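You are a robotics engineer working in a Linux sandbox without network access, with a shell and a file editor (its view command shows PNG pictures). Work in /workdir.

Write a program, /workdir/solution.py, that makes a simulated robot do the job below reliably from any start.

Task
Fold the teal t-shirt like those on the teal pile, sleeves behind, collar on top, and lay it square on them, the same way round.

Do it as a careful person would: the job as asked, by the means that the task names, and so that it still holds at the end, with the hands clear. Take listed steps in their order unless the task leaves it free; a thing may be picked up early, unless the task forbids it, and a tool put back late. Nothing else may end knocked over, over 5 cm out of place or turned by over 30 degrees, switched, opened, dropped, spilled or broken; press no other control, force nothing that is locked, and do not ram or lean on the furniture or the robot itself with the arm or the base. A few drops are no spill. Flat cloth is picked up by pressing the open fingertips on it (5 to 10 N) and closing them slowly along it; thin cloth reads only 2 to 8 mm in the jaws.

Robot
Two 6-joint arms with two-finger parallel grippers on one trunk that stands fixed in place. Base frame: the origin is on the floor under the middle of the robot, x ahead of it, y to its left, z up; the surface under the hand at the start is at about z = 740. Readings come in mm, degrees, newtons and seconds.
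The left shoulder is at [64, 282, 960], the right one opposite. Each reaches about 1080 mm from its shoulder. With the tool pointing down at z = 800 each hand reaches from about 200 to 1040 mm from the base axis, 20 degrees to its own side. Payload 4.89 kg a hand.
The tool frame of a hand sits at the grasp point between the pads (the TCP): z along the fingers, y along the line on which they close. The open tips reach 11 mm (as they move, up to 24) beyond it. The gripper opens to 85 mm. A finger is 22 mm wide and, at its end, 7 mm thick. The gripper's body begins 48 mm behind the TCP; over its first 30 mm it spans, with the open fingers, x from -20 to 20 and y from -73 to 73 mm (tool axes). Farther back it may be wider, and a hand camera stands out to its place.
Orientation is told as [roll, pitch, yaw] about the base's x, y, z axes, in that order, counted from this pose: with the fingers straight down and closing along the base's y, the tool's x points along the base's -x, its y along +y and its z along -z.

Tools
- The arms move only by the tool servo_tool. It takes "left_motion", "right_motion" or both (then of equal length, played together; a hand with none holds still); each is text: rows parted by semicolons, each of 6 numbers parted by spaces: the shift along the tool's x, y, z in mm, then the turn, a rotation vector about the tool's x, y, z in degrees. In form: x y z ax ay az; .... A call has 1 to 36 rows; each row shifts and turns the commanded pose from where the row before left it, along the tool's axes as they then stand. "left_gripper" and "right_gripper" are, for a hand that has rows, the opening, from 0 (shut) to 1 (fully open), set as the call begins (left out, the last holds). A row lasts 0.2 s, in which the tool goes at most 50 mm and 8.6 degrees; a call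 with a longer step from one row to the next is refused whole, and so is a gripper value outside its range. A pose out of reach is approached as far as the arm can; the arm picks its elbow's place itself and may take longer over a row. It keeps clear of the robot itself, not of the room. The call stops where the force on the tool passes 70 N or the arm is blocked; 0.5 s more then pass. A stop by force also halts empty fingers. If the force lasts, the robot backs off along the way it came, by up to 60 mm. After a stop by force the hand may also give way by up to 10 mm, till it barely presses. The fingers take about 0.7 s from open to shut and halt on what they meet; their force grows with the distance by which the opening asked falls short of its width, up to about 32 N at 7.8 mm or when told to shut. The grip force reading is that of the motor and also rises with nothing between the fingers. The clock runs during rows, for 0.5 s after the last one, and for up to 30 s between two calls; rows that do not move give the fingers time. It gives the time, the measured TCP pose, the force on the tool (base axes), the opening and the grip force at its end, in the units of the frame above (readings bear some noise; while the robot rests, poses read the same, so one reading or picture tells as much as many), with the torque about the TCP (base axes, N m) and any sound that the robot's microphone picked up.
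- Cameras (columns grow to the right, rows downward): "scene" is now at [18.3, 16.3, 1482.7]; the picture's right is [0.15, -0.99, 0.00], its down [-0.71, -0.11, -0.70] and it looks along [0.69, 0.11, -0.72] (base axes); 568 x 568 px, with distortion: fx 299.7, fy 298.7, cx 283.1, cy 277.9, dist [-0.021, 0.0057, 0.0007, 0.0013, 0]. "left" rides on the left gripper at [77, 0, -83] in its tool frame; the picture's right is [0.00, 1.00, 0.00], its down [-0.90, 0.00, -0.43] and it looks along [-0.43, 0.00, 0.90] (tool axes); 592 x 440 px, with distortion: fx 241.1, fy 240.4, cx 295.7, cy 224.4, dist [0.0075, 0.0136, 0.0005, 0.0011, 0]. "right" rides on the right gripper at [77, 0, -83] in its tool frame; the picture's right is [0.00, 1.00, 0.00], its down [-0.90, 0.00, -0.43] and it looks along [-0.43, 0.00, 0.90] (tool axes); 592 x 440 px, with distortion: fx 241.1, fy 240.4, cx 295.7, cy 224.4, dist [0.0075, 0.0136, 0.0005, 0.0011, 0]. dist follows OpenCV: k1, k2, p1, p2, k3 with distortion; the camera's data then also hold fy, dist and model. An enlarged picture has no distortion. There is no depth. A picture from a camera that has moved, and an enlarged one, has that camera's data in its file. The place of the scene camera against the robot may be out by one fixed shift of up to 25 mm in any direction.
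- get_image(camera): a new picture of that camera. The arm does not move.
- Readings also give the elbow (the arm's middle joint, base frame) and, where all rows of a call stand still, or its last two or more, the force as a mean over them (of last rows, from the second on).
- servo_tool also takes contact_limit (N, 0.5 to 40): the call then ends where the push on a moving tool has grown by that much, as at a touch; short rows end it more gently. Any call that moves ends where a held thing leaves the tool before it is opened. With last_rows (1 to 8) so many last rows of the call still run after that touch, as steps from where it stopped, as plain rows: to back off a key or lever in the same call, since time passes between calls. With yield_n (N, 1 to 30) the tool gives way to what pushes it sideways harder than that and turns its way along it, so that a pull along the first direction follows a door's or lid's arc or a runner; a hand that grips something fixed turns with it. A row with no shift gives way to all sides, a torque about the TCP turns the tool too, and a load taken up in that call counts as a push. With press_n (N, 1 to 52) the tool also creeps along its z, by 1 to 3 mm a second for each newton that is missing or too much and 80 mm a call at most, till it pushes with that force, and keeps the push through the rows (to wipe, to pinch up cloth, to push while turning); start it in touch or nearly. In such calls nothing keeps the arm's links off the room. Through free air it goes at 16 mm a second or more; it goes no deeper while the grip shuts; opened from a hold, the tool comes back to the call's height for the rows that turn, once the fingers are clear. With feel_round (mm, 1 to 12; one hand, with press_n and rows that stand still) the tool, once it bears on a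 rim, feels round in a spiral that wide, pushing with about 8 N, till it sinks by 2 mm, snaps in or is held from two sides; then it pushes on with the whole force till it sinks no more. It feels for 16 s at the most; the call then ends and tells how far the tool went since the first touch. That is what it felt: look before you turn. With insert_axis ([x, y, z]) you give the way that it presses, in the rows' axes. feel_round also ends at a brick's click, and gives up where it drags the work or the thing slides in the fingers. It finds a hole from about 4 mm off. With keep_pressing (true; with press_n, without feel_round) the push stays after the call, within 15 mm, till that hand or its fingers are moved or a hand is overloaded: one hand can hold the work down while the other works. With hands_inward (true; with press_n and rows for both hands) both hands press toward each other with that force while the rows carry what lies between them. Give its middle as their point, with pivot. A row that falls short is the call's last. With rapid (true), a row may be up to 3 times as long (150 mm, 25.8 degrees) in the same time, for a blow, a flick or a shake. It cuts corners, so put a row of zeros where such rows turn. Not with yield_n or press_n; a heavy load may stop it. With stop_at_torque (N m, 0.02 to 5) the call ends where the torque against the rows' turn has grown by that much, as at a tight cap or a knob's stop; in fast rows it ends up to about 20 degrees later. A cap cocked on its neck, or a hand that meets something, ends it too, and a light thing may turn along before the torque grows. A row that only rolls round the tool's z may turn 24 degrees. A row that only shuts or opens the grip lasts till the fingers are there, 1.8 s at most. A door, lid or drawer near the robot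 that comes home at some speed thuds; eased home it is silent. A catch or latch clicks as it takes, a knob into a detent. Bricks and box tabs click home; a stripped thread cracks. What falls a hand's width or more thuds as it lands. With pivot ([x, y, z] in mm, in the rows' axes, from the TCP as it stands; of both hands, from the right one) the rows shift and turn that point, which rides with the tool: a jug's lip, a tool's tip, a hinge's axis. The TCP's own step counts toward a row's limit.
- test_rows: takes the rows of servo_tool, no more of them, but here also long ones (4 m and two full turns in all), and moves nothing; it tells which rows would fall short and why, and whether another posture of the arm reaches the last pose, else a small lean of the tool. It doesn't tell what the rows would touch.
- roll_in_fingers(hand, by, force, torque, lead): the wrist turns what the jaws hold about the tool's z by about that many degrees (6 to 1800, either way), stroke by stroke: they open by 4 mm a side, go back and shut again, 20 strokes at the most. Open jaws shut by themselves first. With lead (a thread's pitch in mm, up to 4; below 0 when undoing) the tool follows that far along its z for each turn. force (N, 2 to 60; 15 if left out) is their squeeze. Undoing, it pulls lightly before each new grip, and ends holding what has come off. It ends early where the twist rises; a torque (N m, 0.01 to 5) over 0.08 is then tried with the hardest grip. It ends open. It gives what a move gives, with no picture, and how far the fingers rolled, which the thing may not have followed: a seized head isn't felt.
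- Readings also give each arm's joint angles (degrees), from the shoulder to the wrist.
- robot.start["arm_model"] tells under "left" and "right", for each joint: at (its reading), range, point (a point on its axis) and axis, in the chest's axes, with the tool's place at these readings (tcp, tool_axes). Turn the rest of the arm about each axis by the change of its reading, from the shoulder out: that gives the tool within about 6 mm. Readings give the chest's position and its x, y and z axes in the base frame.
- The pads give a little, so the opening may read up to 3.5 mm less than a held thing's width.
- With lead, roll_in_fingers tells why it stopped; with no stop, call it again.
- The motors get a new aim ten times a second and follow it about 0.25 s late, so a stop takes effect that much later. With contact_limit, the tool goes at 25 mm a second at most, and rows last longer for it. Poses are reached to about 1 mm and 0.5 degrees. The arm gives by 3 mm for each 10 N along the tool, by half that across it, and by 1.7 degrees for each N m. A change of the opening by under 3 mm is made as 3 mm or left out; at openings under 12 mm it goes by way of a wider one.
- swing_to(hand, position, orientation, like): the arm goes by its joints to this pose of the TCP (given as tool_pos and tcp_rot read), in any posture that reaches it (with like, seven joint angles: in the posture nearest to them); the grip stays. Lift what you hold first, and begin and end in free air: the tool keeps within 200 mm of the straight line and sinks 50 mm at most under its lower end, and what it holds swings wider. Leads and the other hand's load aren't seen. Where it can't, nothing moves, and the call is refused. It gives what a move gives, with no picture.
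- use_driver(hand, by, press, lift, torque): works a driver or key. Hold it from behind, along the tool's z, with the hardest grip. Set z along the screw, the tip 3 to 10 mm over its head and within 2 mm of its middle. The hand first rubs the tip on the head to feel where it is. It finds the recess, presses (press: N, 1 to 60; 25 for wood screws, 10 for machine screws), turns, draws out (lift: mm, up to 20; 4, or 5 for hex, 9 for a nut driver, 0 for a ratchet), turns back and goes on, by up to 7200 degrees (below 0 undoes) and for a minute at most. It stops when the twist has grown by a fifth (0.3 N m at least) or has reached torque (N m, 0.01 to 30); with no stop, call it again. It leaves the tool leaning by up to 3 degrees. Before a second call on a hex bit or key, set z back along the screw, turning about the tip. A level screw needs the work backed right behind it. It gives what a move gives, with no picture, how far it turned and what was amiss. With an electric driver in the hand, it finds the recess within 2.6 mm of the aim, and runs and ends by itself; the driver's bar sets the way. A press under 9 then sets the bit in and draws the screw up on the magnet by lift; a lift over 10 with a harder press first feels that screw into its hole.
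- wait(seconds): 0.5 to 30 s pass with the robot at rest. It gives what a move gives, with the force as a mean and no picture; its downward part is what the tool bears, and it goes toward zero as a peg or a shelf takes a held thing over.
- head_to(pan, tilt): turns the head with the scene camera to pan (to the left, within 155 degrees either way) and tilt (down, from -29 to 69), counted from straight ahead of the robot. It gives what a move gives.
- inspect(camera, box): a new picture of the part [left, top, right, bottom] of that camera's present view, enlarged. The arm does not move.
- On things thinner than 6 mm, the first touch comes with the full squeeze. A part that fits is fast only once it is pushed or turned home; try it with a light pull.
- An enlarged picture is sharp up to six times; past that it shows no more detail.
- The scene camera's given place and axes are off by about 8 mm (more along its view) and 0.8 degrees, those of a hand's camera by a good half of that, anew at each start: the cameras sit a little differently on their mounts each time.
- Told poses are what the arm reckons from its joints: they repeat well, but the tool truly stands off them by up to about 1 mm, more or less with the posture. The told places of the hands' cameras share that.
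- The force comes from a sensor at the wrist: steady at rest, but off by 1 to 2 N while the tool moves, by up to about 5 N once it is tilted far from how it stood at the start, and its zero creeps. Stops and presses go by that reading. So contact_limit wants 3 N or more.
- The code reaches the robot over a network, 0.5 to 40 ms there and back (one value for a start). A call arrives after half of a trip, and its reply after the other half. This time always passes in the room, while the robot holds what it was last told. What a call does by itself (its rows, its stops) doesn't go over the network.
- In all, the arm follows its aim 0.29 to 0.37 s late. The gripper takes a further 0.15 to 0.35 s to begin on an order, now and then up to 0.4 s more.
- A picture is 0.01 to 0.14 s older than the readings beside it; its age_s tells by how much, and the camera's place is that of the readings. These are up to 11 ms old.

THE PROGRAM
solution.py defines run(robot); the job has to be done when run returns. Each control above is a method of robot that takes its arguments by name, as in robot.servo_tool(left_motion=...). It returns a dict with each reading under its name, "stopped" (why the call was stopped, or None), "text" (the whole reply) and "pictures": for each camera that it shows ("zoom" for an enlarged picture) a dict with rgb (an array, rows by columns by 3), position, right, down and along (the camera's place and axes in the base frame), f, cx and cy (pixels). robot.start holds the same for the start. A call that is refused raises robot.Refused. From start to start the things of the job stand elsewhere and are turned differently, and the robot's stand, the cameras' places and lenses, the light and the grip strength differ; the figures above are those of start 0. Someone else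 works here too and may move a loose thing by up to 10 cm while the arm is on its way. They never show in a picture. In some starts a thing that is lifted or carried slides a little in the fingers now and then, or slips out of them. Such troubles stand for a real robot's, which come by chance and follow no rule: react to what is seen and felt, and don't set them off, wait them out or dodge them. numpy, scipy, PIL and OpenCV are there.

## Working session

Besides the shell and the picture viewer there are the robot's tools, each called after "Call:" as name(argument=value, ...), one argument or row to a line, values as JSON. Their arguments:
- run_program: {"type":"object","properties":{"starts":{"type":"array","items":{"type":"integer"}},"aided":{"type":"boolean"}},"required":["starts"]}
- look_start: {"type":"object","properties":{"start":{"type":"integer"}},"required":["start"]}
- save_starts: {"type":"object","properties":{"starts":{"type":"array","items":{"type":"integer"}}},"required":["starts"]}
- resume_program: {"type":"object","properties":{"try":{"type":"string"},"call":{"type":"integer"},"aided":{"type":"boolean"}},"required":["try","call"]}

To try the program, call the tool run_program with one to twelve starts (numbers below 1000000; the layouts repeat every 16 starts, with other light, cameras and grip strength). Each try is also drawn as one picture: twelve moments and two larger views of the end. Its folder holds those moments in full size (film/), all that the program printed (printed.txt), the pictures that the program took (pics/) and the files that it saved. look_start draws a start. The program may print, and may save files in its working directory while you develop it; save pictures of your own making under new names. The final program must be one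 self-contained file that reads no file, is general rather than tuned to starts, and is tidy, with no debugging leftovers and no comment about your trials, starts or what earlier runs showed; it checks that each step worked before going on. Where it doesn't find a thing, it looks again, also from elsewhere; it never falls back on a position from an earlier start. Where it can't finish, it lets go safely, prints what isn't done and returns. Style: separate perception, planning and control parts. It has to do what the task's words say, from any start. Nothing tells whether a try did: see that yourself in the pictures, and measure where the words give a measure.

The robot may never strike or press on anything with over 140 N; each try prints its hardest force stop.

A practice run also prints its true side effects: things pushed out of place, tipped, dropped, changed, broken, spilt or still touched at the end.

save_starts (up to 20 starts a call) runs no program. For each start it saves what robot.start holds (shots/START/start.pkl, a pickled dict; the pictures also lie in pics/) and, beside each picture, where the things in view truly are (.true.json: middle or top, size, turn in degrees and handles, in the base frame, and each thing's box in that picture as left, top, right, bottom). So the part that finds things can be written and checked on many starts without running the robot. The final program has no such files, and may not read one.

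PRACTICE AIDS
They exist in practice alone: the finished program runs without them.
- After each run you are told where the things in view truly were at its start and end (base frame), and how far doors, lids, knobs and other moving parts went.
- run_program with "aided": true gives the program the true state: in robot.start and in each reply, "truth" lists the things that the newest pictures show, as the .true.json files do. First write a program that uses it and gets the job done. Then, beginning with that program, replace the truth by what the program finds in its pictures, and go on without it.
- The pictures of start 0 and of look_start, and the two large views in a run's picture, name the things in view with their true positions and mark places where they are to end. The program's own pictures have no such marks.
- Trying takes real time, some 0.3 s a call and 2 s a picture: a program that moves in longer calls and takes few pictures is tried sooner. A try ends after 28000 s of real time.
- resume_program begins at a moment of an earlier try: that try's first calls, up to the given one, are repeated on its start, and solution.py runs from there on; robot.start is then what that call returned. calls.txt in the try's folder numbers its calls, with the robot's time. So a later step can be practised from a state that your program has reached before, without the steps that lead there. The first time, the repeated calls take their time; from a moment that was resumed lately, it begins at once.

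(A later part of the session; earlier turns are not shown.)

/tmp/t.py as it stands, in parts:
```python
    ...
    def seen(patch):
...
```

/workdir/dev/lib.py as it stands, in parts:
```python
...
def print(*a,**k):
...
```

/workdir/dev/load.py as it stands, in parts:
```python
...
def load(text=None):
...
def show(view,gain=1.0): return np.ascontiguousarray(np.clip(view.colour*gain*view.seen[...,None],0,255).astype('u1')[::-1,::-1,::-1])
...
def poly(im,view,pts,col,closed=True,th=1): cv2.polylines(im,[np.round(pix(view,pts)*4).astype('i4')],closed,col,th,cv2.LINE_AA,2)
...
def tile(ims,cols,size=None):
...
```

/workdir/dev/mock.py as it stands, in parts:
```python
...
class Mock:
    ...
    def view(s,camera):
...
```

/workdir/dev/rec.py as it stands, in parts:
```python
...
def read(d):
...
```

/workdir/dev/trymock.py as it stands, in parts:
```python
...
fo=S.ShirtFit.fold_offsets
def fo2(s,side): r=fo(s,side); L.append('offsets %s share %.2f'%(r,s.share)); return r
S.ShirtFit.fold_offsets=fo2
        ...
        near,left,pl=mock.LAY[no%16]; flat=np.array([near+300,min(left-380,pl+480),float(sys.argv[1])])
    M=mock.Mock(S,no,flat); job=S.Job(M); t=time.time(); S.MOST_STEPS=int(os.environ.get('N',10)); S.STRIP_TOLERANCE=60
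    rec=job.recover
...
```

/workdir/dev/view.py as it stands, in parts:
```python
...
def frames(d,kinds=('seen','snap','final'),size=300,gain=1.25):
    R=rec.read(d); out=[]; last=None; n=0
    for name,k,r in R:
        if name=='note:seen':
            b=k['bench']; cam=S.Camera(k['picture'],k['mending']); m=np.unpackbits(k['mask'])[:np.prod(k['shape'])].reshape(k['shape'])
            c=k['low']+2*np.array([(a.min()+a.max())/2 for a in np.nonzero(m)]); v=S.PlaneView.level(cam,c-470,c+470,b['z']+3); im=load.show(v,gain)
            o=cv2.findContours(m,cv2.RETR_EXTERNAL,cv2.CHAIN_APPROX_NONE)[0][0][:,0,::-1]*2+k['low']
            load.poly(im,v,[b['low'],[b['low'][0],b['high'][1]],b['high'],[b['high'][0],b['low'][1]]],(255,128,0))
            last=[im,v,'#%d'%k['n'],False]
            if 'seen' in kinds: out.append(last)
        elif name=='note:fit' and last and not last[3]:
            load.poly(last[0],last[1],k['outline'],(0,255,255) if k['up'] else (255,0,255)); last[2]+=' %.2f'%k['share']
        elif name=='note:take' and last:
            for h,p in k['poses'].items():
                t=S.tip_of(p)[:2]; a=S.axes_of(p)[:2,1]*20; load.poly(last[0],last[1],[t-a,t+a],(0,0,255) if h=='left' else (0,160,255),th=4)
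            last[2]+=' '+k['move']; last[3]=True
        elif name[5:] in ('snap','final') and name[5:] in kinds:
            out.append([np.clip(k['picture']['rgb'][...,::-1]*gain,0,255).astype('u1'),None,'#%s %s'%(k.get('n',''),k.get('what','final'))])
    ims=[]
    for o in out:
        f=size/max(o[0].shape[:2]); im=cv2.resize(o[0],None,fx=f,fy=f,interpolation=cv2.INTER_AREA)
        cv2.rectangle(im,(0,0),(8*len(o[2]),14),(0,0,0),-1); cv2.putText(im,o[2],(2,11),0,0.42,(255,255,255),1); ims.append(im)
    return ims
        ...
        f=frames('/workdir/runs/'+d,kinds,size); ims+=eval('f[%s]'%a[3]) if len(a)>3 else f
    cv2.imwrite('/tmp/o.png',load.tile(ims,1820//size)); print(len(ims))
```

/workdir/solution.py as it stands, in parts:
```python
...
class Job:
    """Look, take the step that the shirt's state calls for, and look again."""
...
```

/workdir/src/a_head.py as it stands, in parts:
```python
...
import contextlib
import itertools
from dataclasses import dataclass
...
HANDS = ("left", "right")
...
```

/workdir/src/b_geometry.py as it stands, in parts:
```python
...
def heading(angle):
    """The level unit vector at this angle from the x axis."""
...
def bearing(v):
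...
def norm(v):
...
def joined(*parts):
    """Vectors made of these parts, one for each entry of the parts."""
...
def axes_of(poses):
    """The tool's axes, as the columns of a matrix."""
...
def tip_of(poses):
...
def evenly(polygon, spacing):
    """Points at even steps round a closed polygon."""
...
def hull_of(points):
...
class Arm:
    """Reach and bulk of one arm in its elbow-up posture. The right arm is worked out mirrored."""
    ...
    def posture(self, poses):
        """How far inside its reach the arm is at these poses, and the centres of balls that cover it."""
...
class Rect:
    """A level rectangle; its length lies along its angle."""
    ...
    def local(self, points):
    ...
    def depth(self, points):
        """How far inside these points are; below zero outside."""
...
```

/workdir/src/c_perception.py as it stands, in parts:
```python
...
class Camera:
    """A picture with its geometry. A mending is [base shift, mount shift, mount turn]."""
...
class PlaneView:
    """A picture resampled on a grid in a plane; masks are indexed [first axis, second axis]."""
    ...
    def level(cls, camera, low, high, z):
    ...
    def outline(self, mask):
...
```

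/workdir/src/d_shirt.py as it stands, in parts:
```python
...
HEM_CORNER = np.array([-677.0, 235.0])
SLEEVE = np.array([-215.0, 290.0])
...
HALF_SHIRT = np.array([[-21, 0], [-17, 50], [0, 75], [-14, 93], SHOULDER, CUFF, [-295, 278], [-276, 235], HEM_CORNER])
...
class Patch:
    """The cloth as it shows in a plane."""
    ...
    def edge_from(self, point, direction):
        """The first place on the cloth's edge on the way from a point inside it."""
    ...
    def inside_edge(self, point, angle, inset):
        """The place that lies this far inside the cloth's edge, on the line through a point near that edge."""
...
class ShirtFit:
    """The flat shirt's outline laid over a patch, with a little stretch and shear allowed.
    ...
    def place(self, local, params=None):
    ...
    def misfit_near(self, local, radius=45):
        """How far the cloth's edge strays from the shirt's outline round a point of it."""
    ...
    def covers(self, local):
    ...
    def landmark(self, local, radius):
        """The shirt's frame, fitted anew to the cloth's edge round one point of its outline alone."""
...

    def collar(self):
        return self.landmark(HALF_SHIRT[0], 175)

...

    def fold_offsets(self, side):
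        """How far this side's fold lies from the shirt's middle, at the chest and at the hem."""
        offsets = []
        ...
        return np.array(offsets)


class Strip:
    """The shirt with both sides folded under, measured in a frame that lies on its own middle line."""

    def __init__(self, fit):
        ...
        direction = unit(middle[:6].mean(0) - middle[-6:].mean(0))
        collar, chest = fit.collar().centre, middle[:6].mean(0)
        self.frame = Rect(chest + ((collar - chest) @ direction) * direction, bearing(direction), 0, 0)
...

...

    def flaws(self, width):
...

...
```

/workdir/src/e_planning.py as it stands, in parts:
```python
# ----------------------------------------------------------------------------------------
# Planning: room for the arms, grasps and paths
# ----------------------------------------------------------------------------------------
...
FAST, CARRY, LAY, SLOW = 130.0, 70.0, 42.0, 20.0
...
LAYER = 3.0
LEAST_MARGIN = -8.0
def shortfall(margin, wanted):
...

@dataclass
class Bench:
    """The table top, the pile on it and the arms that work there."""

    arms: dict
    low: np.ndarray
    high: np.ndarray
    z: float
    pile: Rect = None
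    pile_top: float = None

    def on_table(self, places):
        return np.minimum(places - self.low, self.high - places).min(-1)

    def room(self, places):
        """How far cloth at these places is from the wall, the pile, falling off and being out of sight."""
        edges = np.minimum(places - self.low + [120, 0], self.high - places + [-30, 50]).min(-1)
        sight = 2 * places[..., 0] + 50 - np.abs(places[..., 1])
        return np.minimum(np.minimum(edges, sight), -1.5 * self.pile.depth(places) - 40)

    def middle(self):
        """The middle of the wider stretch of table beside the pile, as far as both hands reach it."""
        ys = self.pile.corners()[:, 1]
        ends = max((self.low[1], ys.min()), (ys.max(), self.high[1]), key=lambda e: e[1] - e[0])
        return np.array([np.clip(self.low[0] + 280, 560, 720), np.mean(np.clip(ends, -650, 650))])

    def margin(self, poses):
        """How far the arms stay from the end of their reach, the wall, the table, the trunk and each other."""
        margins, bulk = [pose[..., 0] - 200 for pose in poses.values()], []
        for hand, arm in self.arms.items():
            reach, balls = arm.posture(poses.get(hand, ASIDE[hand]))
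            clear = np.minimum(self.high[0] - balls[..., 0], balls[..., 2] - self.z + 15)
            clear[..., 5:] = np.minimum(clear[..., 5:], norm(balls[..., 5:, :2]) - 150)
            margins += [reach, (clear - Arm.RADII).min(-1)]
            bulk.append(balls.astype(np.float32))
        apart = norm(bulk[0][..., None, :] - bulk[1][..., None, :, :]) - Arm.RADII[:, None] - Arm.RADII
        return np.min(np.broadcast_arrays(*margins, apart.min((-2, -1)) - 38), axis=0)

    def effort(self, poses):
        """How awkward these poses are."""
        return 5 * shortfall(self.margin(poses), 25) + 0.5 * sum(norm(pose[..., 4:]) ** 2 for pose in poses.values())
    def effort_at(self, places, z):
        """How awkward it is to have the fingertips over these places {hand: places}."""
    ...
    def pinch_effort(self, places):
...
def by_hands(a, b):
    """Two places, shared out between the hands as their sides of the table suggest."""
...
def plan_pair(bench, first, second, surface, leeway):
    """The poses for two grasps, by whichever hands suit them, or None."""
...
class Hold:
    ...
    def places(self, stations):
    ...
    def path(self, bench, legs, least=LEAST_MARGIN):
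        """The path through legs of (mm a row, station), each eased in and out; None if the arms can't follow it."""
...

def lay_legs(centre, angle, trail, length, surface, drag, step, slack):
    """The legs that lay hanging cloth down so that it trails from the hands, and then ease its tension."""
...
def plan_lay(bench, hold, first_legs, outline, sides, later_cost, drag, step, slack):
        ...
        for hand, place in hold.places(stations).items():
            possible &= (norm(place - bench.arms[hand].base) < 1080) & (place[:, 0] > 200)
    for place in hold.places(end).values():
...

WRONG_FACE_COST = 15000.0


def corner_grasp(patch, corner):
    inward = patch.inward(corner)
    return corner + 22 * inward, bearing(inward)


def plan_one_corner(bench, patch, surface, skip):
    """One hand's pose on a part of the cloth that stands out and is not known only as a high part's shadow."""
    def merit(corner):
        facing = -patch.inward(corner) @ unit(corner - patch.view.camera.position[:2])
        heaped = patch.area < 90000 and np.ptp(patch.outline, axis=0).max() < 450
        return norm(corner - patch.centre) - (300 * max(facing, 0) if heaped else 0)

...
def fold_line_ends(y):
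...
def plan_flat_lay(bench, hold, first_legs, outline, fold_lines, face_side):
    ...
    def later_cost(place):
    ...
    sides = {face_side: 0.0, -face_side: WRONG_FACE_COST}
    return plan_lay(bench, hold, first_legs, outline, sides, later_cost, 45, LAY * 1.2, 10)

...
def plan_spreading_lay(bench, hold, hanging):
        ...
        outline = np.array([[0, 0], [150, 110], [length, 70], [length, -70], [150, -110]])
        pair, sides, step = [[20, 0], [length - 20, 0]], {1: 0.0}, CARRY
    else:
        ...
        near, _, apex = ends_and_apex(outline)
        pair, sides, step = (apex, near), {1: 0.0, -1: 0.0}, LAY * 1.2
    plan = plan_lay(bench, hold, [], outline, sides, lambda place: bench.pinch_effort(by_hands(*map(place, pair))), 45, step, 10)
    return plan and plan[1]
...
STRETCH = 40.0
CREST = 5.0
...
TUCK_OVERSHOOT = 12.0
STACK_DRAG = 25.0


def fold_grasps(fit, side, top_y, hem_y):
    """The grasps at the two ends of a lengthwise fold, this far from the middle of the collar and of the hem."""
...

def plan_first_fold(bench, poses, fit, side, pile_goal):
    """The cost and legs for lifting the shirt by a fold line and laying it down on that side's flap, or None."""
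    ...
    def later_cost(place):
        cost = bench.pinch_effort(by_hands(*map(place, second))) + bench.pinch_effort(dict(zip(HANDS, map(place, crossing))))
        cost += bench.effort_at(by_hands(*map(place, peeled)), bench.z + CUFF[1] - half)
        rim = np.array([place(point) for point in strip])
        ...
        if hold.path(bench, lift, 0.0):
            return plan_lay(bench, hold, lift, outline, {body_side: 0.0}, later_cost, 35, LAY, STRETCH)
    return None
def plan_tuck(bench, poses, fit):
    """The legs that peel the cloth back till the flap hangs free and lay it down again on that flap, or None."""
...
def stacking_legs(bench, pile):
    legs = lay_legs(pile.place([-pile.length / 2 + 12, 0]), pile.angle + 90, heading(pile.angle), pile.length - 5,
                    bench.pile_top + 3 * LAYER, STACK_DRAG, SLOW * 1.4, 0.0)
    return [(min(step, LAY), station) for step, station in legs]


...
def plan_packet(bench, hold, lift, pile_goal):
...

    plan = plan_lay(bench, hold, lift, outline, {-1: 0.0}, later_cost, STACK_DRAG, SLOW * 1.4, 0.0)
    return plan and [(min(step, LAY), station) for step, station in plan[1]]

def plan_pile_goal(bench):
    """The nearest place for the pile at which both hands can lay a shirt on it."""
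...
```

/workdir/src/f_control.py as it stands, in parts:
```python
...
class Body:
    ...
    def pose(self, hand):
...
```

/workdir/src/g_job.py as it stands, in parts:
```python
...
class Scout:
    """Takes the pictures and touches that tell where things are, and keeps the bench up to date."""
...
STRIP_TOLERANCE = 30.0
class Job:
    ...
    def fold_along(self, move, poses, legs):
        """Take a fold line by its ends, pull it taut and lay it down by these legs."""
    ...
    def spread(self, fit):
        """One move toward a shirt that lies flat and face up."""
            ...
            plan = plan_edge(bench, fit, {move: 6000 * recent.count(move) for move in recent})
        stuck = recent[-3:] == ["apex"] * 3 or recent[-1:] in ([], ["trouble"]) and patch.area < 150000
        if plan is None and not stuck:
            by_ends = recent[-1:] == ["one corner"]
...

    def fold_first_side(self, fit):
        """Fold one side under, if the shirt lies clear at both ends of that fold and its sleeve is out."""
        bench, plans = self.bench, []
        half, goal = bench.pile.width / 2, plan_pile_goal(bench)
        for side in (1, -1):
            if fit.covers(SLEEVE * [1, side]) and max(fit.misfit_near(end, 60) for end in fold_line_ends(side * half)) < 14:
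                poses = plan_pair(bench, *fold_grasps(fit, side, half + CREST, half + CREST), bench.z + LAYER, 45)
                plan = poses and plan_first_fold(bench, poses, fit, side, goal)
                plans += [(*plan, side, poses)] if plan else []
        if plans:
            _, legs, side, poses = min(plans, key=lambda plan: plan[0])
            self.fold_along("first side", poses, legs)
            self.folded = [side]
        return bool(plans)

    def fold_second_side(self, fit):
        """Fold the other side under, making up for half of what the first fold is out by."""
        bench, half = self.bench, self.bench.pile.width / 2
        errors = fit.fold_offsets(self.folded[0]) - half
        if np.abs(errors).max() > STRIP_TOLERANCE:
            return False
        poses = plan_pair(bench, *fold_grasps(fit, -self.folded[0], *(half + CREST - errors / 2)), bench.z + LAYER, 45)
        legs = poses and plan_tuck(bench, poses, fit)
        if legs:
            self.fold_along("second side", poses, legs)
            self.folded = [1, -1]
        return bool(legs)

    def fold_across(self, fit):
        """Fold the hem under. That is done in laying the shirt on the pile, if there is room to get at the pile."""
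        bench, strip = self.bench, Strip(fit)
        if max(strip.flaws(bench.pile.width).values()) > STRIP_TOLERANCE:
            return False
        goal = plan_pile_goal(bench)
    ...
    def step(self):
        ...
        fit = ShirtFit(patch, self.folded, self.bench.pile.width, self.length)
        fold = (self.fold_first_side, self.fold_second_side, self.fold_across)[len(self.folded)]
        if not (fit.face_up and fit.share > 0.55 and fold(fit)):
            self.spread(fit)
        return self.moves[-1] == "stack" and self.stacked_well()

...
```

```bash
cd /workdir; python3 - <<'EOF'
p='src/d_shirt.py'; t=open(p).read()
old=t[t.index('    def collar(self):'):t.index('class Strip:')]
t=t.replace(old,'''    @functools.cached_property
    def collar(self):
        return self.landmark(HALF_SHIRT[0], 175)

    def line_at(self, y):
        """Two points, by the collar and by the hem, of the lengthwise line this far from the shirt's middle."""
        corner = self.landmark(HEM_CORNER * [1, np.sign(y)], 130)
        return np.array([self.collar.place([-60, y]), corner.place([-660, y])])

    def line_inside_fold(self, side, inset):
        """Two such points of the line this far inside the folded edge on one side."""
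        points = []
        for x, xs in ((-60, (-85, -105, -125)), (-660, (-600, -620, -640))):
            frame = Rect(self.place([x, 0]), self.angle, 0, 0)
            edge = [self.patch.edge_from(self.place([x, 0]), side * heading(self.angle + 90)) for x in xs]
            points.append(frame.place([0, np.median(frame.local(edge)[:, 1]) - side * inset]))
        return np.array(points)

    def fold_offset(self, side):
        """How far this side's folded edge lies from the middle of the collar."""
        return side * self.collar.local(self.line_inside_fold(side, 0)[0])[1]


''')
t=t.replace("fit.collar().centre","fit.collar.centre")
open(p,'w').write(t)
p='src/a_head.py'; t=open(p).read(); t=t.replace("import itertools","import functools\nimport itertools"); open(p,'w').write(t)

p='src/e_planning.py'; t=open(p).read()
old=t[t.index('def fold_grasps'):t.index('def plan_first_fold')]
t=t.replace(old,'''def plan_fold_pinches(bench, patch, line):
    """The poses on the two ends of a lengthwise fold through two points, or None."""
    upward = bearing(line[0] - line[1])
    top, hem = patch.inside_edge(line[0], upward, 22), patch.inside_edge(line[1], upward + 180, 17)
    return plan_pair(bench, (top, upward + 90), (hem, upward + 90), bench.z + LAYER, 45)


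def second_fold_line(fit, side, width):
    """The fold that gives the shirt this width; at the collar it makes up for half of the first fold's error."""
    line = fit.line_inside_fold(-side, width + CREST)
    line[0] = (line[0] + fit.collar.place([-60, side * (width / 2 + CREST)])) / 2
    return line


''')
t=t.replace('''        cost = bench.pinch_effort(by_hands(*map(place, second))) + bench.pinch_effort(dict(zip(HANDS, map(place, crossing))))
''','''        across = dict(zip(HANDS, map(place, crossing)))
        cost = bench.pinch_effort(by_hands(*map(place, second))) + 2 * bench.pinch_effort(across)
        cost += 2 * bench.effort_at(across, bench.pile_top + bench.pile.length + 50)
''')
open(p,'w').write(t)

p='src/g_job.py'; t=open(p).read()
old=t[t.index('    def fold_first_side'):t.index('    def fold_across')]
t=t.replace(old,'''    def fold_first_side(self, fit):
        """Lift the shirt by one fold line and lay it on that flap. Another flap falls open in doing so."""
        bench, plans = self.bench, []
        half, goal = bench.pile.width / 2, plan_pile_goal(bench)
        for side in (1, -1):
            if side in self.folded:
                line, error = fit.line_inside_fold(side, 10), fit.fold_offset(side) - 8 - half
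            elif fit.covers(SLEEVE * [1, side]) and max(fit.misfit_near(end, 60) for end in fold_line_ends(side * half)) < 14:
                line, error = fit.line_at(side * (half + CREST)), 0.0
            else:
                continue
            poses = plan_fold_pinches(bench, fit.patch, line)
            plan = poses and plan_first_fold(bench, poses, fit, side, goal)
            plans += [(plan[0] + 20 * error ** 2, plan[1], side, poses)] if plan else []
        if plans:
            _, legs, side, poses = min(plans, key=lambda plan: plan[0])
            self.fold_along("first side", poses, legs)
            self.folded = [side]
        return bool(plans)

    def fold_second_side(self, fit):
        """Tuck the other side under, if the first fold lies where it should."""
        bench, first = self.bench, self.folded[0]
        if abs(fit.fold_offset(first) - bench.pile.width / 2) > STRIP_TOLERANCE:
            return False
        poses = plan_fold_pinches(bench, fit.patch, second_fold_line(fit, -first, bench.pile.width))
        legs = poses and plan_tuck(bench, poses, fit)
        if legs:
            self.fold_along("second side", poses, legs)
            self.folded = [1, -1]
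        return bool(legs)

''')
old=t[t.index("        fold = (self.fold_first_side"):t.index("        return self.moves[-1] == \"stack\"")]
t=t.replace(old,'''        folds = ([self.fold_first_side], [self.fold_second_side], [self.fold_across, self.fold_first_side])[len(self.folded)]
        if not (fit.face_up and fit.share > 0.55 and any(fold(fit) for fold in folds[:1 if self.length < np.inf else 2])):
            self.spread(fit)
''')
t=t.replace('''        stuck = recent[-3:] == ["apex"] * 3 or recent[-1:] in ([], ["trouble"]) and patch.area < 150000
''','''        stuck = recent[-3:] == ["apex"] * 3 or recent[-1:] in ([], ["trouble"], ["packet"]) and patch.area < 150000
''')
open(p,'w').write(t)
p='dev/trymock.py'; t=open(p).read()
t=t.replace("fold_offsets","fold_offset").replace("'offsets %s share","'offset %.0f share").replace("S.STRIP_TOLERANCE=60","S.STRIP_TOLERANCE=160");open(p,'w').write(t)
EOF
export OMP_NUM_THREADS=1 OPENBLAS_NUM_THREADS=1; (N=4 timeout 560 python3 dev/trymock.py 90 2 4 10 11 9 3 > /tmp/a.txt 2>&1 &) ; N=4 timeout 560 python3 dev/trymock.py 90 5 8 13 14 6 7; sleep 15; cat /tmp/a.txt
```

```text
5 490 ['first side', 'second side', 'packet', 'one corner'] clock 88 real 20 x -255..20 y 361..927 neck [-56. 475.] pile moved 0 [] 0 
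     goal [ 705. -241.]; F1 6792 [901.  40.  70.]; offset 159 share 0.68; flaws [14. 14. 28. -6.  4.]; packet [549. 136.  90.]; flaws [70. -9. 40. -1. -3.]; lay [805. 392.  90.]
8 445 ['first side', 'second side', 'packet', 'stack'] clock 150 real 27 x -185..179 y -146..421 neck [177. 238.] pile moved 1 [] 0 
     goal [ 672. -320.]; F1 4574 [887.  40.  70.]; offset 159 share 0.81; flaws [21. 24. 16. -7.  2.]; packet [535. 392.  60.]; flaws [46.  6.  4. -7. -2.]
13 450 ['first side', 'second side', 'packet', 'stack'] clock 118 real 20 x -192..233 y -151..216 neck [229.   4.] pile moved 1 [] 0 
     goal [ 667. -286.]; F1 4846 [891.   8.  70.]; offset 162 share 0.69; flaws [18. 26. 27. -4.  4.]; packet [603. 328.  50.]; flaws [ 63.  -8.  56.   4. -10.]
14 240 ['first side', 'second side', 'packet', 'one corner'] clock 122 real 14 x -32..380 y 275..758 neck [141. 676.] pile moved 0 [] 0 
     goal [ 514. -269.]; F1 6190 [811. 146.  80.]; offset 157 share 0.87; flaws [19. 25. 28. -5. -2.]; packet [299. 210.  80.]; lay [779.  18.  90.]
6 405 ['first side', 'second side', 'stack'] clock 120 real 18 x -181..191 y -196..200 neck [155.  33.] pile moved 2 [] 0 
     goal [ 693. -420.]; F1 2673 [815. 136.  80.]; offset 158 share 0.68; flaws [27. 19. 19. -4.  2.]
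7 385 ['first side', 'second side', 'stack'] clock 125 real 22 x -186..176 y -195..159 neck [137.  34.] pile moved 0 [] 0 
     goal [ 638. -320.]; F1 3356 [859. 136.  50.]; offset 156 share 0.77; flaws [21. 26. 14. -5.  2.]
2 435 ['first side', 'second side', 'packet', 'stack'] clock 166 real 27 x -286..182 y -156..432 neck [ 68. 292.] pile moved 4 [] 0 
     goal [ 662. -308.]; F1 4348 [877.  40.  70.]; offset 160 share 0.71; flaws [16. 21. 21. -5.  3.]; packet [525.  72.  90.]; flaws [56.  0. 24. -5. -1.]
4 405 ['first side', 'second side', 'packet', 'stack'] clock 135 real 24 x -198..228 y -159..319 neck [198.  16.] pile moved 5 [] 0 
     goal [ 653. -177.]; F1 4481 [847.  40.  70.]; offset 159 share 0.74; flaws [16. 23. 20. -3.  4.]; packet [623. 424.  40.]; flaws [46.  7.  5. -8. -8.]
10 200 ['first side', 'apex', 'first side', 'second side'] clock 121 real 21 x -117..207 y 207..901 neck [ 70. 873.] pile moved 0 ['t=60 margin -11 [[325, 563, 1318, 80, 0, 0], [219, -36, 1318, 80, 0, 0]]', 't=60 margin -11 [[325, 563, 1307, 80, 0, 0], [219, -36, 1307, 80, 0, 0]]'] 4 
     goal [440. -36.]; F1 95068 [803. 170.  80.]; offset 161 share 0.70; nopinch [565. 531. 338.  27.]; nopinch [338.  27. 565. 531.]; edge None; nopinch [346. 441. 833. 467.]; nopinch [833. 467. 346. 441.]; lay [867. 458.  90.]; F1 13280 [355. 522.  80.]; offset 160 share 0.82
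11 410 ['first side', 'second side', 'stack'] clock 127 real 19 x -185..214 y -187..254 neck [189.  22.] pile moved 2 [] 0 
     goal [ 638. -411.]; F1 2919 [821. 136.  80.]; offset 151 share 0.64; flaws [11. 26. 19. -7.  2.]
9 195 ['first side', 'second side', 'packet', 'stack'] clock 130 real 17 x -189..226 y -194..191 neck [197.  33.] pile moved 0 [] 0 
     goal [ 492. -151.]; F1 28458 [799. 332.  90.]; offset 160 share 0.88; flaws [21. 26. 29. -4.  2.]; packet [447. 300.  80.]; flaws [63. -1. 52. -5. -0.]
3 385 ['first side', 'second side', 'packet', 'stack'] clock 115 real 23 x -228..224 y -164..345 neck [154. 220.] pile moved 0 [] 0 
     goal [ 601. -367.]; F1 4011 [861. -88.  60.]; offset 158 share 0.72; flaws [22. 19. 15. -7.  2.]; packet [477.  40.  90.]; flaws [ 94. -15.  55.   8. -16.]
```

```bash
cd /workdir; cat > /tmp/q.py <<'EOF'
import sys,glob,re; sys.path.insert(0,'dev')
import rec,load,numpy as np
S=load.load(); np.set_printoptions(precision=0,suppress=True); seen=set(); near=[]
for d in sorted(glob.glob('runs/00[578]_start*')):
    R=rec.read(d)
    if not R or 'arm_model' not in (R[0][2] or {}): continue
    st=R[0][2]; arms={h:S.Arm(h,st['arm_model'][h],np.array(st['chest position'])) for h in S.HANDS}
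    class B(S.Body):
        def __init__(s): s.arms=arms
    b=B()
    for n,k,r in R:
        if n=='servo_tool' and 'refused' not in r and 'left_tool_pos' in r:
            b.readings=r; P={h:arms[h].posture(b.pose(h))[1] for h in S.HANDS}
            c={h:(S.norm(P[h][5:,:2])-S.Arm.RADII[5:]) for h in P}; h=min(c,key=lambda h:c[h].min()); i=c[h].argmin()
            m=re.findall(r'[^.\n]*(?:meet|short|itself|own body|head|trunk)[^.\n]*',r['text']); m=[x for x in m if 'head pan' not in x and 'other' not in x]
            if m or c[h][i]<170:
                key=(d,round(c[h][i]),bool(m))
                if key not in seen: seen.add(key); print(d[5:],h,'gap %.0f ball %d'%(c[h][i],i+5),P[h][5+i],b.pose(h),m[:1])
EOF
python3 /tmp/q.py | cut -c1-260 | head -50
```

```text
Traceback (most recent call last):
  File "/tmp/q.py", line 5, in <module>
    R=rec.read(d)
  File "/workdir/dev/rec.py", line 35, in read
    with open(d+'/rec.pkl','rb') as f:
         ~~~~^^^^^^^^^^^^^^^^^^^
FileNotFoundError: [Errno 2] No such file or directory: 'runs/005_start0/rec.pkl'
```

```bash
cd /workdir; sed -i 's/00\[578\]/00[78]/' /tmp/q.py; python3 /tmp/q.py | cut -c1-260 | head -50
```

```text
007_start9 right gap 160 ball 9 [ 209.  -18. 1048.] [270.  61. 806. -75.  -0.   0.] []
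008_start16 right gap 110 ball 9 [ 154.   43. 1548.] [ 246.  219. 1377.  -96.   12.   24.] []
008_start16 right gap 81 ball 9 [ 120.   51. 1512.] [ 160.  141. 1269.   50.   -0.   -0.] []
008_start17 right gap 12 ball 9 [  41.  -46. 1605.] [ 107.  149. 1443.  125.    9.   28.] ["right hand out of reach, approached as far as the arm can: row 9 (row 9: the arm would meet the robot's body; short by 14"]
008_start17 right gap 13 ball 9 [  44.  -46. 1606.] [ 108.  149. 1443.  125.    9.   28.] []
008_start17 right gap 83 ball 9 [ 130.   26. 1546.] [ 222.  212. 1385.  -56.   13.   27.] []
008_start17 right gap 82 ball 9 [ 129.   28. 1546.] [ 222.  212. 1385.  -57.   14.   26.] []
008_start19 right gap 70 ball 9 [ 118.   23. 1565.] [ 213.  228. 1432.   45.   15.   33.] []
008_start19 right gap 71 ball 9 [ 119.   22. 1565.] [ 213.  227. 1432.   44.   15.   34.] []
008_start25 right gap 51 ball 9 [ 100.   13. 1593.] [ 172.  174. 1400.  -92.    8.   18.] []
008_start25 right gap 168 ball 9 [ 177.  126. 1024.] [222. 217. 782. -81.   0.   0.] []
008_start25 right gap 169 ball 9 [ 178.  127. 1102.] [223. 218. 860. -81.   0.   0.] []
008_start28 right gap 48 ball 9 [  97.   15. 1558.] [ 188.  228. 1435.   -6.   16.   36.] []
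008_start28 right gap 49 ball 9 [  97.   16. 1559.] [ 186.  229. 1434.   -6.   15.   36.] []
008_start29 left gap 42 ball 9 [  87.  -30. 1586.] [ 169. -245. 1460.  -41.   14.  -36.] []
008_start29 left gap 44 ball 9 [  89.  -30. 1584.] [ 170. -245. 1458.  -41.   14.  -36.] []
008_start29 left gap 90 ball 9 [ 130.  -52. 1547.] [ 219. -247. 1397.   93.   14.  -30.] []
008_start29 right gap 124 ball 9 [ 163.   59. 1561.] [ 248.  215. 1368.   43.   10.   18.] []
008_start30 right gap 14 ball 9 [  57.   28. 1592.] [ 119.  226. 1432.   -4.    9.   28.] []
008_start30 right gap 15 ball 9 [  57.   29. 1592.] [ 119.  226. 1431.   -4.    9.   28.] []
008_start30 right gap -8 ball 9 [  36.  -22. 1625.] [  88.  147. 1432.   -6.    6.   19.] ["right hand out of reach, approached as far as the arm can: row 12 (row 12: the arm would meet the robot's body; short by 23"]
008_start30 right gap -8 ball 9 [  36.  -22. 1626.] [  87.  146. 1432.   -7.    6.   19.] []
008_start30 left gap 5 ball 15 [  11.   34. 1538.] [  93.    2. 1467.  -11.    5.  -13.] ["left hand out of reach, approached as far as the arm can: row 13 (row 13: the arm would meet the robot's body; short by 21"]
008_start30 left gap 8 ball 15 [  14.   35. 1534.] [  96.    4. 1463.  -11.    5.  -13.] ["left hand out of reach, approached as far as the arm can: row 1 (row 1: the arm would meet the robot's body; short by 37"]
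008_start30 left gap 8 ball 15 [  14.   35. 1534.] [  95.    4. 1462.  -11.    5.  -13.] []
008_start31 right gap 41 ball 9 [  90.    7. 1573.] [ 176.  219. 1445.   22.   14.   35.] []
008_start31 right gap 47 ball 9 [  94.   24. 1575.] [ 182.  238. 1452.   50.   15.   37.] []
008_start31 right gap 48 ball 9 [  95.   25. 1575.] [ 182.  239. 1452.   50.   15.   37.] []
```

```bash
cd /workdir; python3 - <<'EOF'
p='src/e_planning.py'; t=open(p).read()
t=t.replace("norm(balls[..., 5:, :2]) - 150)","norm(balls[..., 5:, :2]) - np.where(balls[..., 5:, 2] > 1200, 75, 150))")
t=t.replace("[pose[..., 0] - 200 for pose in poses.values()]","[pose[..., 0] - 170 for pose in poses.values()]").replace("(place[:, 0] > 200)","(place[:, 0] > 170)")
open(p,'w').write(t)
import cv2
cv2.imwrite('/tmp/o.png',cv2.imread('/tmp/mock8.png')[158*4:])
EOF
```

```text
(no output)
```

View /tmp/o.png

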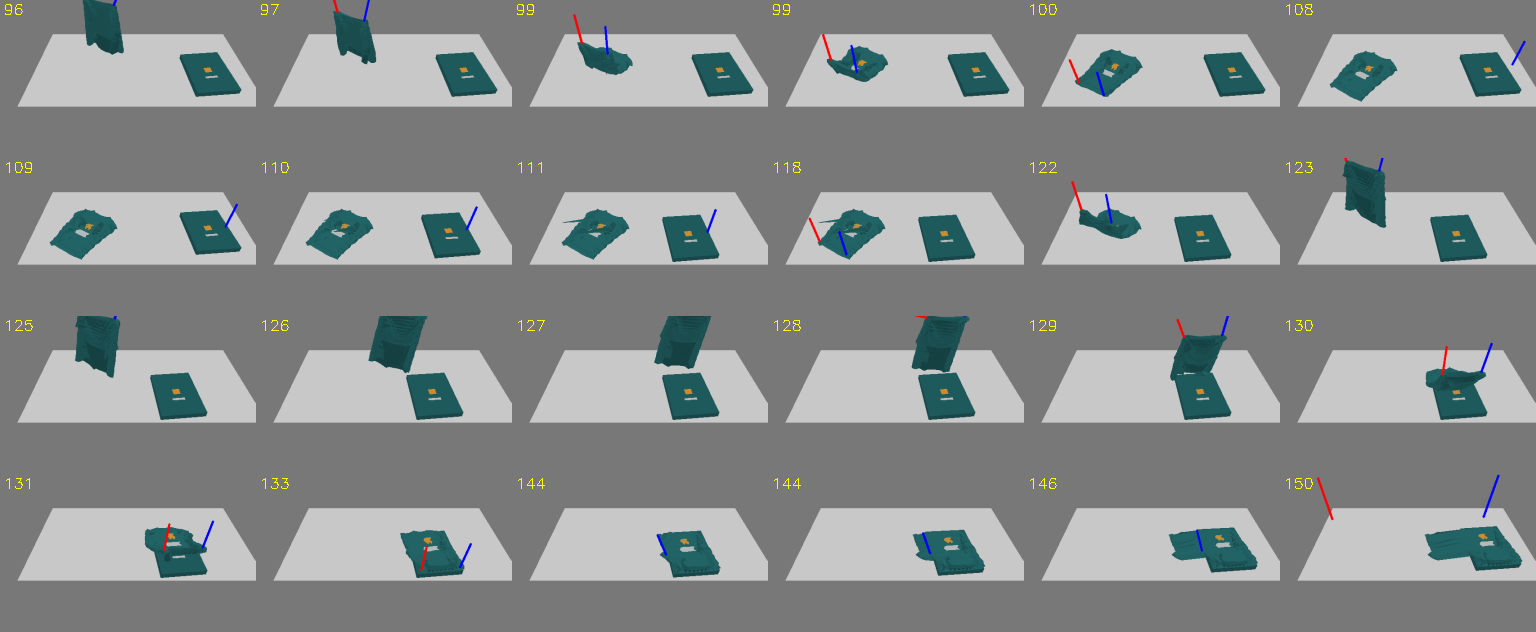

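```bash
cd /workdir; export OMP_NUM_THREADS=1 OPENBLAS_NUM_THREADS=1; (N=7 timeout 560 python3 dev/trymock.py heap 0 2 4 10 11 9 3 15 > /tmp/a.txt 2>&1 &) ; N=7 timeout 560 python3 dev/trymock.py heap 1 5 8 13 14 6 7 12 | cut -c1-520; sleep 15; cut -c1-520 /tmp/a.txt
```

```text
1 245 ['one corner', 'ends', 'shoulder and shoulder', 'shoulder and shoulder', 'hem and shoulder', 'first side', 'second side'] clock 183 real 31 x -330..-17 y 298..978 neck [-174.  956.] pile moved 0 [] 0 
     lay [433. 456.  90.]; lay [337. 200.  90.]; edge shoulder and shoulder; lay [945. 168. 100.]; goal [ 560. -370.]; edge shoulder and shoulder; lay [945. 104. 100.]; edge hem and shoulder; lay [881. 200.  90.]; F1 215 [337. 232.  80.]; offset 143 share 0.81
5 490 ['one corner', 'ends', 'apex', 'apex', 'apex', 'one corner', 'ends'] clock 187 real 31 x -265..152 y 199..916 neck [ -4. 860.] pile moved 0 [] 0 
     lay [ 869. -184.   90.]; lay [997.  72.  80.]; lay [965. -88.  70.]; edge None; lay [1061.  136.   90.]; edge None; lay [1029.  200.   90.]; edge None; lay [ 549. -376.   90.]; lay [965.  40.  90.]
8 445 ['one corner', 'ends', 'apex', 'apex', 'apex', 'one corner', 'ends'] clock 190 real 26 x -141..381 y 203..877 neck [ 57. 286.] pile moved 0 [] 0 
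     lay [919. 488.  90.]; lay [983.  72.  90.]; lay [887. 136. 120.]; nopinch [1003. -147.  549. -313.]; nopinch [ 549. -313. 1003. -147.]; lay [951. 168. 110.]; nopinch [1026. -143.  543. -252.]; nopinch [ 543. -252. 1026. -143.]; lay [983.  72.  90.]; edge None; lay [ 599. -280.   90.]; lay [1015.    8.  100.]
13 450 ['one corner', 'ends', 'apex', 'apex', 'trouble', 'one corner', 'ends', 'shoulder and shoulder', 'trouble', 'one corner', 'ends', 'trouble'] clock 190 real 24 x -189..210 y 249..930 neck [ 88. 824.] pile moved 0 [] 0 
     lay [507. 328.  90.]; lay [923.  40.  90.]; lay [955. -88.  60.]; edge None; lay None; TROUBLE ['apex'] no way to carry the shirt; lay [ 475. -376.   90.]; lay [475. 104.  90.]; edge shoulder and shoulder; lay None; TROUBLE ['shoulder and shoulder'] no way to carry the shirt; lay [923. 392.  90.]; TROUBLE ['ends'] the fingers caught no cloth
14 240 ['one corner', 'ends', 'apex', 'hem and hem', 'trouble', 'one corner', 'ends', 'apex', 'apex'] clock 193 real 25 x -121..529 y 150..681 neck [484. 291.] pile moved 0 [] 0 
     lay [363. 562.  90.]; lay [907. 146.  90.]; edge None; nopinch [382. 346. 874. 456.]; nopinch [874. 456. 382. 346.]; lay [875. 274.  90.]; edge hem and hem; lay None; TROUBLE ['hem and hem'] no way to carry the shirt; lay [843. 530.  90.]; lay [395. 242.  90.]; lay [907. 306.  90.]; edge None; lay [907. 146. 100.]
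6 405 ['one corner', 'ends', 'apex', 'apex', 'apex', 'one corner', 'ends'] clock 190 real 25 x -52..490 y 328..898 neck [ 44. 465.] pile moved 0 [] 0 
     lay [463. 456.  90.]; lay [911. 136.  90.]; lay [911. 104. 120.]; lay [1007.    8.   90.]; lay [975. 104. 110.]; nopinch [ 866.  308. 1031.   30.]; nopinch [1031.   30.  866.  308.]; edge None; lay [463. 488.  90.]; lay [591. 232.  70.]
7 385 ['one corner', 'ends', 'apex', 'hem and hem', 'trouble', 'one corner', 'ends', 'apex', 'apex'] clock 197 real 27 x -352..277 y 234..960 neck [-24. 571.] pile moved 0 [] 0 
     lay [ 443. -216.   90.]; lay [827. 168.  90.]; lay [ 923. -120.   60.]; nopinch [ 527.  350. 1017.   98.]; nopinch [1017.   98.  527.  350.]; edge hem and hem; lay None; TROUBLE ['hem and hem'] no way to carry the shirt; lay [891. 552.  90.]; lay [443. 200.  90.]; lay [923. 136. 110.]; edge None; nopinch [ 964. -171.  495. -240.]; NO SHOW; lay [923. 168. 110.]
12 275 ['one corner', 'ends', 'hem and shoulder', 'apex', 'trouble', 'apex', 'hem and hem', 'trouble', 'one corner', 'ends'] clock 183 real 25 x -434..24 y 219..968 neck [-277.  893.] pile moved 0 [] 0 
     lay [ 463. -280.   90.]; lay [879.  72.  90.]; edge hem and shoulder; lay [367.  40.  90.]; goal [ 557. -323.]; edge None; nopinch [ 942. -159.  412. -225.]; NO SHOW; TROUBLE ['apex'] the fingers caught no cloth; nopinch [ 940. -160.  407. -216.]; NO SHOW; lay [335.   8.  90.]; edge hem and hem; lay None; TROUBLE ['hem and hem'] no way to carry the shirt; lay [ 335. -248.   90.]; lay [367. 136.  80.]
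0 280 ['one corner', 'ends', 'shoulder and shoulder', 'first side', 'second side', 'stack'] clock 191 real 36 x -182..204 y -204..194 neck [184. -43.] pile moved 0 [] 0 
     lay [ 563. -280.   90.]; lay [851. 136.  90.]; edge shoulder and shoulder; lay [947.   8.  90.]; goal [ 567. -444.]; F1 1595 [819. 200. 120.]; offset 198 share 0.78; flaws [22. 19. 13. -1.  5.]
2 435 ['one corner', 'ends', 'apex', 'apex', 'trouble', 'one corner', 'ends', 'apex', 'shoulder and shoulder'] clock 195 real 30 x -335..251 y 331..1055 neck [169. 456.] pile moved 0 [] 0 
     lay [ 909. -344.   90.]; lay [845. 136. 100.]; lay [941.   8.  90.]; edge None; lay None; TROUBLE ['apex'] no way to carry the shirt; lay [941. 488.  90.]; lay [973.  72.  90.]; lay [973.   8.  90.]; edge shoulder and shoulder; lay [909. -88.  50.]
4 405 ['one corner', 'ends', 'apex', 'trouble', 'one corner', 'ends', 'apex', 'apex', 'hem and shoulder'] clock 195 real 34 x -454..56 y 258..915 neck [-143.  288.] pile moved 0 [] 0 
     lay [911. 488.  90.]; lay [879. 104.  80.]; lay None; TROUBLE ['apex'] no way to carry the shirt; lay [911. 488.  90.]; lay [431. 136.  90.]; lay [911. -24.  60.]; lay [975.  40. 100.]; edge hem and shoulder; lay [975.  40.  70.]
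10 200 ['one corner', 'ends', 'apex', 'trouble', 'one corner', 'ends', 'apex', 'apex', 'apex', 'trouble', 'one corner'] clock 202 real 31 x -183..297 y 186..823 neck [-149.  682.] pile moved 0 [] 0 
     lay [389. 714.  90.]; lay [805. 394.  90.]; lay None; TROUBLE ['apex'] no way to carry the shirt; lay [741.  42.  90.]; lay [805. 394.  90.]; lay [869. 330.  90.]; edge None; lay [837. -22.  90.]; lay None; TROUBLE ['apex'] no way to carry the shirt; lay [357. 778.  90.]
11 410 ['one corner', 'ends', 'apex', 'hem and shoulder', 'apex', 'hem and shoulder', 'hem and shoulder'] clock 186 real 25 x -85..465 y 277..997 neck [-35. 352.] pile moved 0 [] 0 
     lay [ 597. -280.   90.]; lay [981.  72.  90.]; lay [981.  40.  90.]; edge hem and shoulder; lay [949. 104.  60.]; nopinch [ 723.  583. 1070.  321.]; nopinch [1070.  321.  723.  583.]; edge None; nopinch [ 382.  179.  790. -110.]; nopinch [ 790. -110.  382.  179.]; lay [981.  72.  70.]; nopinch [ 673.  506. 1070.  324.]; nopinch [1070.  324.  673.  506.]; edge hem and shoulder; lay [949.  72.  90.]; nopinch [497. 360. 936. 357.]; NO SHOW; edge hem and shoulder; lay [469. 136.  90.]
9 195 ['one corner', 'ends', 'apex', 'trouble', 'one corner', 'ends', 'apex', 'trouble', 'one corner', 'ends', 'apex', 'trouble', 'one corner'] clock 213 real 29 x -12..344 y 120..755 neck [311. 169.] pile moved 0 [] 0 
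     lay [831. -20.  90.]; lay [863. -52.  90.]; lay None; TROUBLE ['apex'] no way to carry the shirt; lay [831. -20.  90.]; lay [863. 268.  90.]; lay None; TROUBLE ['apex'] no way to carry the shirt; lay [799.  12.  90.]; lay [863. 300.  90.]; lay None; TROUBLE ['apex'] no way to carry the shirt; lay [799. -20.  90.]
3 385 ['one corner', 'ends', 'apex', 'apex', 'apex', 'shoulder and shoulder', 'trouble', 'one corner', 'ends'] clock 198 real 25 x -319..147 y 229..930 neck [-97. 288.] pile moved 0 [] 0 
     lay [443. 360.  90.]; lay [859.  72. 100.]; lay [923. 136. 120.]; edge None; lay [1051.  -24.  100.]; goal [ 601. -367.]; edge None; nopinch [473. 124. 982. 183.]; lay [987.   8.  90.]; edge shoulder and shoulder; lay None; TROUBLE ['shoulder and shoulder'] no way to carry the shirt; lay [ 475. -312.   90.]; lay [827.   8.  80.]
```

```bash
cd /workdir; python3 - <<'EOF'
p='src/e_planning.py'; t=open(p).read()
old=t[t.index('def lay_legs'):t.index('# ----------------------------------------------------------------------------------------\n# Planning: spreading')]
t=t.replace(old,'''@dataclass
class Laying:
    """A way to lay hanging cloth down so that it trails from the hands."""

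    drag: float
    step: float
    slack: float = 0.0
    heaped: float = 0.0

    def legs(self, centre, angle, trail, length, surface):
        """The lowest part is let down in a heap, the rest is laid and dragged a little, and then the tension is eased."""
        def station(place, height, slack=0.0):
            return joined(*np.moveaxis(place, -1, 0), surface + height, angle, slack)

        start, carry = centre + trail * (length - self.heaped + self.drag), 1.5 * self.step
        return [(carry, station(start, length + 50)), (SLOW + self.heaped / 5, station(start, length - self.heaped + 8)),
                (self.step, station(centre, 10)), (SLOW, station(centre, 10, self.slack))]


def plan_lay(bench, hold, first_legs, outline, sides, later_cost, laying):
    """The cost of the best place to lay the hanging cloth, and the legs that do it; None if there is none.

    The outline is given as [drop, way along the hands' line]. Of the sides {side: cost}, 1 brings
    the face that looks at the robot to the top. later_cost tells what a place means for the next steps.
    """
    length, two = outline[:, 0].max(), len(hold.twist) == 2
    x, y, angle, side = (a.ravel() for a in np.meshgrid(
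        np.arange(bench.low[0] + 25, bench.high[0] - 40, 32), np.arange(max(bench.low[1], -600), min(bench.high[1], 800), 32),
        np.arange(-10, 191, 10) if two else np.arange(0, 360, 15), list(sides)))
    centre, along, trail = joined(x, y), heading(angle), heading(angle + 90 * side)
    line = angle if two else np.full(len(angle), 90.0)
    (_, above), _, (_, end), _ = laying.legs(centre, line, trail, length, bench.z)
    possible = np.ones(len(centre), bool)
    for stations in (above, end):
        for hand, place in hold.places(stations).items():
            possible &= (norm(place - bench.arms[hand].base) < 1080) & (place[:, 0] > 170)
    for place in hold.places(end).values():
        possible &= (bench.on_table(place) > 15) & (bench.pile.depth(place) < -55)

    def placing(picks):
        return lambda point: centre[picks] + min(point[0], length - laying.heaped) * trail[picks] + point[1] * along[picks]

    picks = np.flatnonzero(possible)
    rim = np.array([placing(picks)(point) for point in evenly(hull_of(outline), 110)])
    cost = 2 * shortfall(bench.room(rim).min(0), 15) + 0.4 * shortfall(bench.on_table(rim), 0).mean(0)
    cost += 0.003 * norm(rim.mean(0) - bench.middle()) ** 2 + np.where(side[picks] > 0, sides.get(1, 0), sides.get(-1, 0))
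    for most, more in ((3000, lambda i: bench.effort(hold.poses(bench.arms, end[i], bench.z + 5))),
                       (2000, lambda i: 5 * shortfall(bench.margin(hold.poses(bench.arms, above[i], bench.z + 5)), 25)),
                       (1200, lambda i: later_cost(placing(i)))):
        best = np.argsort(cost)[:most]
        picks, cost = picks[best], cost[best] + (more(picks[best]) if len(best) else 0)
    for i in np.argsort(cost)[np.unique(np.geomspace(1, max(len(cost), 1), 14).astype(int) - 1)[:len(cost)]]:
        legs = first_legs + laying.legs(centre[picks[i]], line[picks[i]], trail[picks[i]], length, bench.z)
        if hold.path(bench, legs, 0.0 if cost[i] < 3000 else LEAST_MARGIN):
            return cost[i], legs
    return None


''')
t=t.replace('''WRONG_FACE_COST = 15000.0

''','''WRONG_FACE_COST = 15000.0


def plan_loose_lay(bench, hold, first_legs, outline, sides, later_cost):
    """Like plan_lay, but where the cloth is too long for the room, its lowest part is left in a heap."""
    plans = []
    for heaped, cost in ((0, 0), (70, 5000), (180, 20000), (350, 80000)):
        if not plans or min(plan[0] for plan in plans) > cost:
            laying = Laying(45, LAY * 1.2 if len(hold.twist) == 2 else CARRY, 10, heaped)
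            plan = plan_lay(bench, hold, first_legs, outline, sides, later_cost, laying)
            plans += [(plan[0] + cost, plan[1])] if plan else []
    return min(plans, key=lambda plan: plan[0], default=None)

''')
t=t.replace("return plan_lay(bench, hold, first_legs, outline, sides, later_cost, 45, LAY * 1.2, 10)","return plan_loose_lay(bench, hold, first_legs, outline, sides, later_cost)")
t=t.replace("pair, sides, step = [[20, 0], [length - 20, 0]], {1: 0.0}, CARRY","pair, sides = [[20, 0], [length - 20, 0]], {1: 0.0}")
t=t.replace("pair, sides, step = (apex, near), {1: 0.0, -1: 0.0}, LAY * 1.2","pair, sides = (apex, near), {1: 0.0, -1: 0.0}")
t=t.replace("plan = plan_lay(bench, hold, [], outline, sides, lambda place: bench.pinch_effort(by_hands(*map(place, pair))), 45, step, 10)","plan = plan_loose_lay(bench, hold, [], outline, sides, lambda place: bench.pinch_effort(by_hands(*map(place, pair))))")
t=t.replace("later_cost, 35, LAY, STRETCH)","later_cost, Laying(35, LAY, STRETCH))")
t=t.replace('''    legs = lay_legs(pile.place([-pile.length / 2 + 12, 0]), pile.angle + 90, heading(pile.angle), pile.length - 5,
                    bench.pile_top + 3 * LAYER, STACK_DRAG, SLOW * 1.4, 0.0)
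    return [(min(step, LAY), station) for step, station in legs]
''','''    centre = pile.place([-pile.length / 2 + 12, 0])
    return STACKING.legs(centre, pile.angle + 90, heading(pile.angle), pile.length - 5, bench.pile_top + 3 * LAYER)
''')
t=t.replace('''later_cost, STACK_DRAG, SLOW * 1.4, 0.0)
    return plan and [(min(step, LAY), station) for step, station in plan[1]]''','''later_cost, STACKING)
    return plan and plan[1]''')
t=t.replace("STACK_DRAG = 25.0","STACKING = Laying(25, 28)")
open(p,'w').write(t)
EOF
cat > dev/replay.py <<'EOF'
# replay recorded looks through the current perception+planning (no motion)
import sys,glob,time; sys.path.insert(0,'/workdir/dev')
import rec,load,numpy as np,cv2
S=load.load(); np.set_printoptions(precision=0,suppress=True)
def bench_of(k,arms): b=dict(k['bench']); b['pile']=S.Rect(**b['pile']); return S.Bench(arms,**b)
def patch_of(k):
    cam=S.Camera(k['picture'],k['mending']); m=np.unpackbits(k['mask'])[:np.prod(k['shape'])].reshape(k['shape'])>0
    v=S.PlaneView.level(cam,k['low'],k['low']+2*np.array(k['shape'])-1,k['bench']['z']+3); return S.Patch(v,m)
def arms_of(R): st=R[0][2]; return {h:S.Arm(h,st['arm_model'][h],np.array(st['chest position'])) for h in S.HANDS}
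EOF
cat > /tmp/q.py <<'EOF'
import sys; sys.path.insert(0,'dev')
from replay import *
class Stop(Exception): pass
ims=[]
for d in sys.argv[2:]:
    R=rec.read('runs/008_start'+d); arms=arms_of(R); print('==',d)
    for i,(n,k,r) in enumerate(R):
        if n=='note:seen':
            b=bench_of(k,arms); p=patch_of(k); t=time.process_time()
            if k['moves'][-1:] in (['first side'],['second side']): continue
            job=S.Job.__new__(S.Job); job.scout=S.Scout(None); job.scout.bench=b; job.folded=[]; job.length=np.inf; job.moves=k['moves']; got=[]
            job.lift_and_lay=lambda m,poses:got.append((m,poses)); job.fold_along=lambda m,poses,legs:got.append((m,poses))
            fit=S.ShirtFit(p)
            try:
                if not(fit.face_up and fit.share>.55 and job.fold_first_side(fit)): job.spread(fit)
            except S.Trouble as e: got.append((str(e),{}))
            if p.area>140000:
                c=p.centre; v=S.PlaneView.level(p.view.camera,c-470,c+470,743); im=load.show(v,1.25); load.poly(im,v,fit.place(fit.points),(0,255,255) if fit.face_up else (255,0,255))
                load.poly(im,v,[b.low,[b.low[0],b.high[1]],b.high,[b.high[0],b.low[1]]],(255,128,0))
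                for h,q in got[0][1].items():
                    tt=S.tip_of(q)[:2]; a=S.axes_of(q)[:2,1]*20; load.poly(im,v,[tt-a,tt+a],(0,0,255) if h=='left' else (0,160,255),th=5)
                im=cv2.resize(im,(260,260),interpolation=cv2.INTER_AREA); cv2.rectangle(im,(0,0),(260,14),(0,0,0),-1); cv2.putText(im,'%s %.2f %d %s %.0fs'%(d,fit.share,p.area/1000,got[0][0],time.process_time()-t),(2,11),0,.42,(255,255,255),1); ims.append(im)
cv2.imwrite(sys.argv[1],load.tile(ims,7))
EOF
export OMP_NUM_THREADS=1 OPENBLAS_NUM_THREADS=1; python3 /tmp/q.py /tmp/o1.png 16 17 19 23 25 >/dev/null & python3 /tmp/q.py /tmp/o2.png 26 28 29 30 31 > /dev/null; wait; python3 -c "
import cv2,numpy as np
cv2.imwrite('/tmp/o.png',np.vstack([cv2.imread('/tmp/o1.png'),cv2.imread('/tmp/o2.png')]))"
```

```text
(no output)
```

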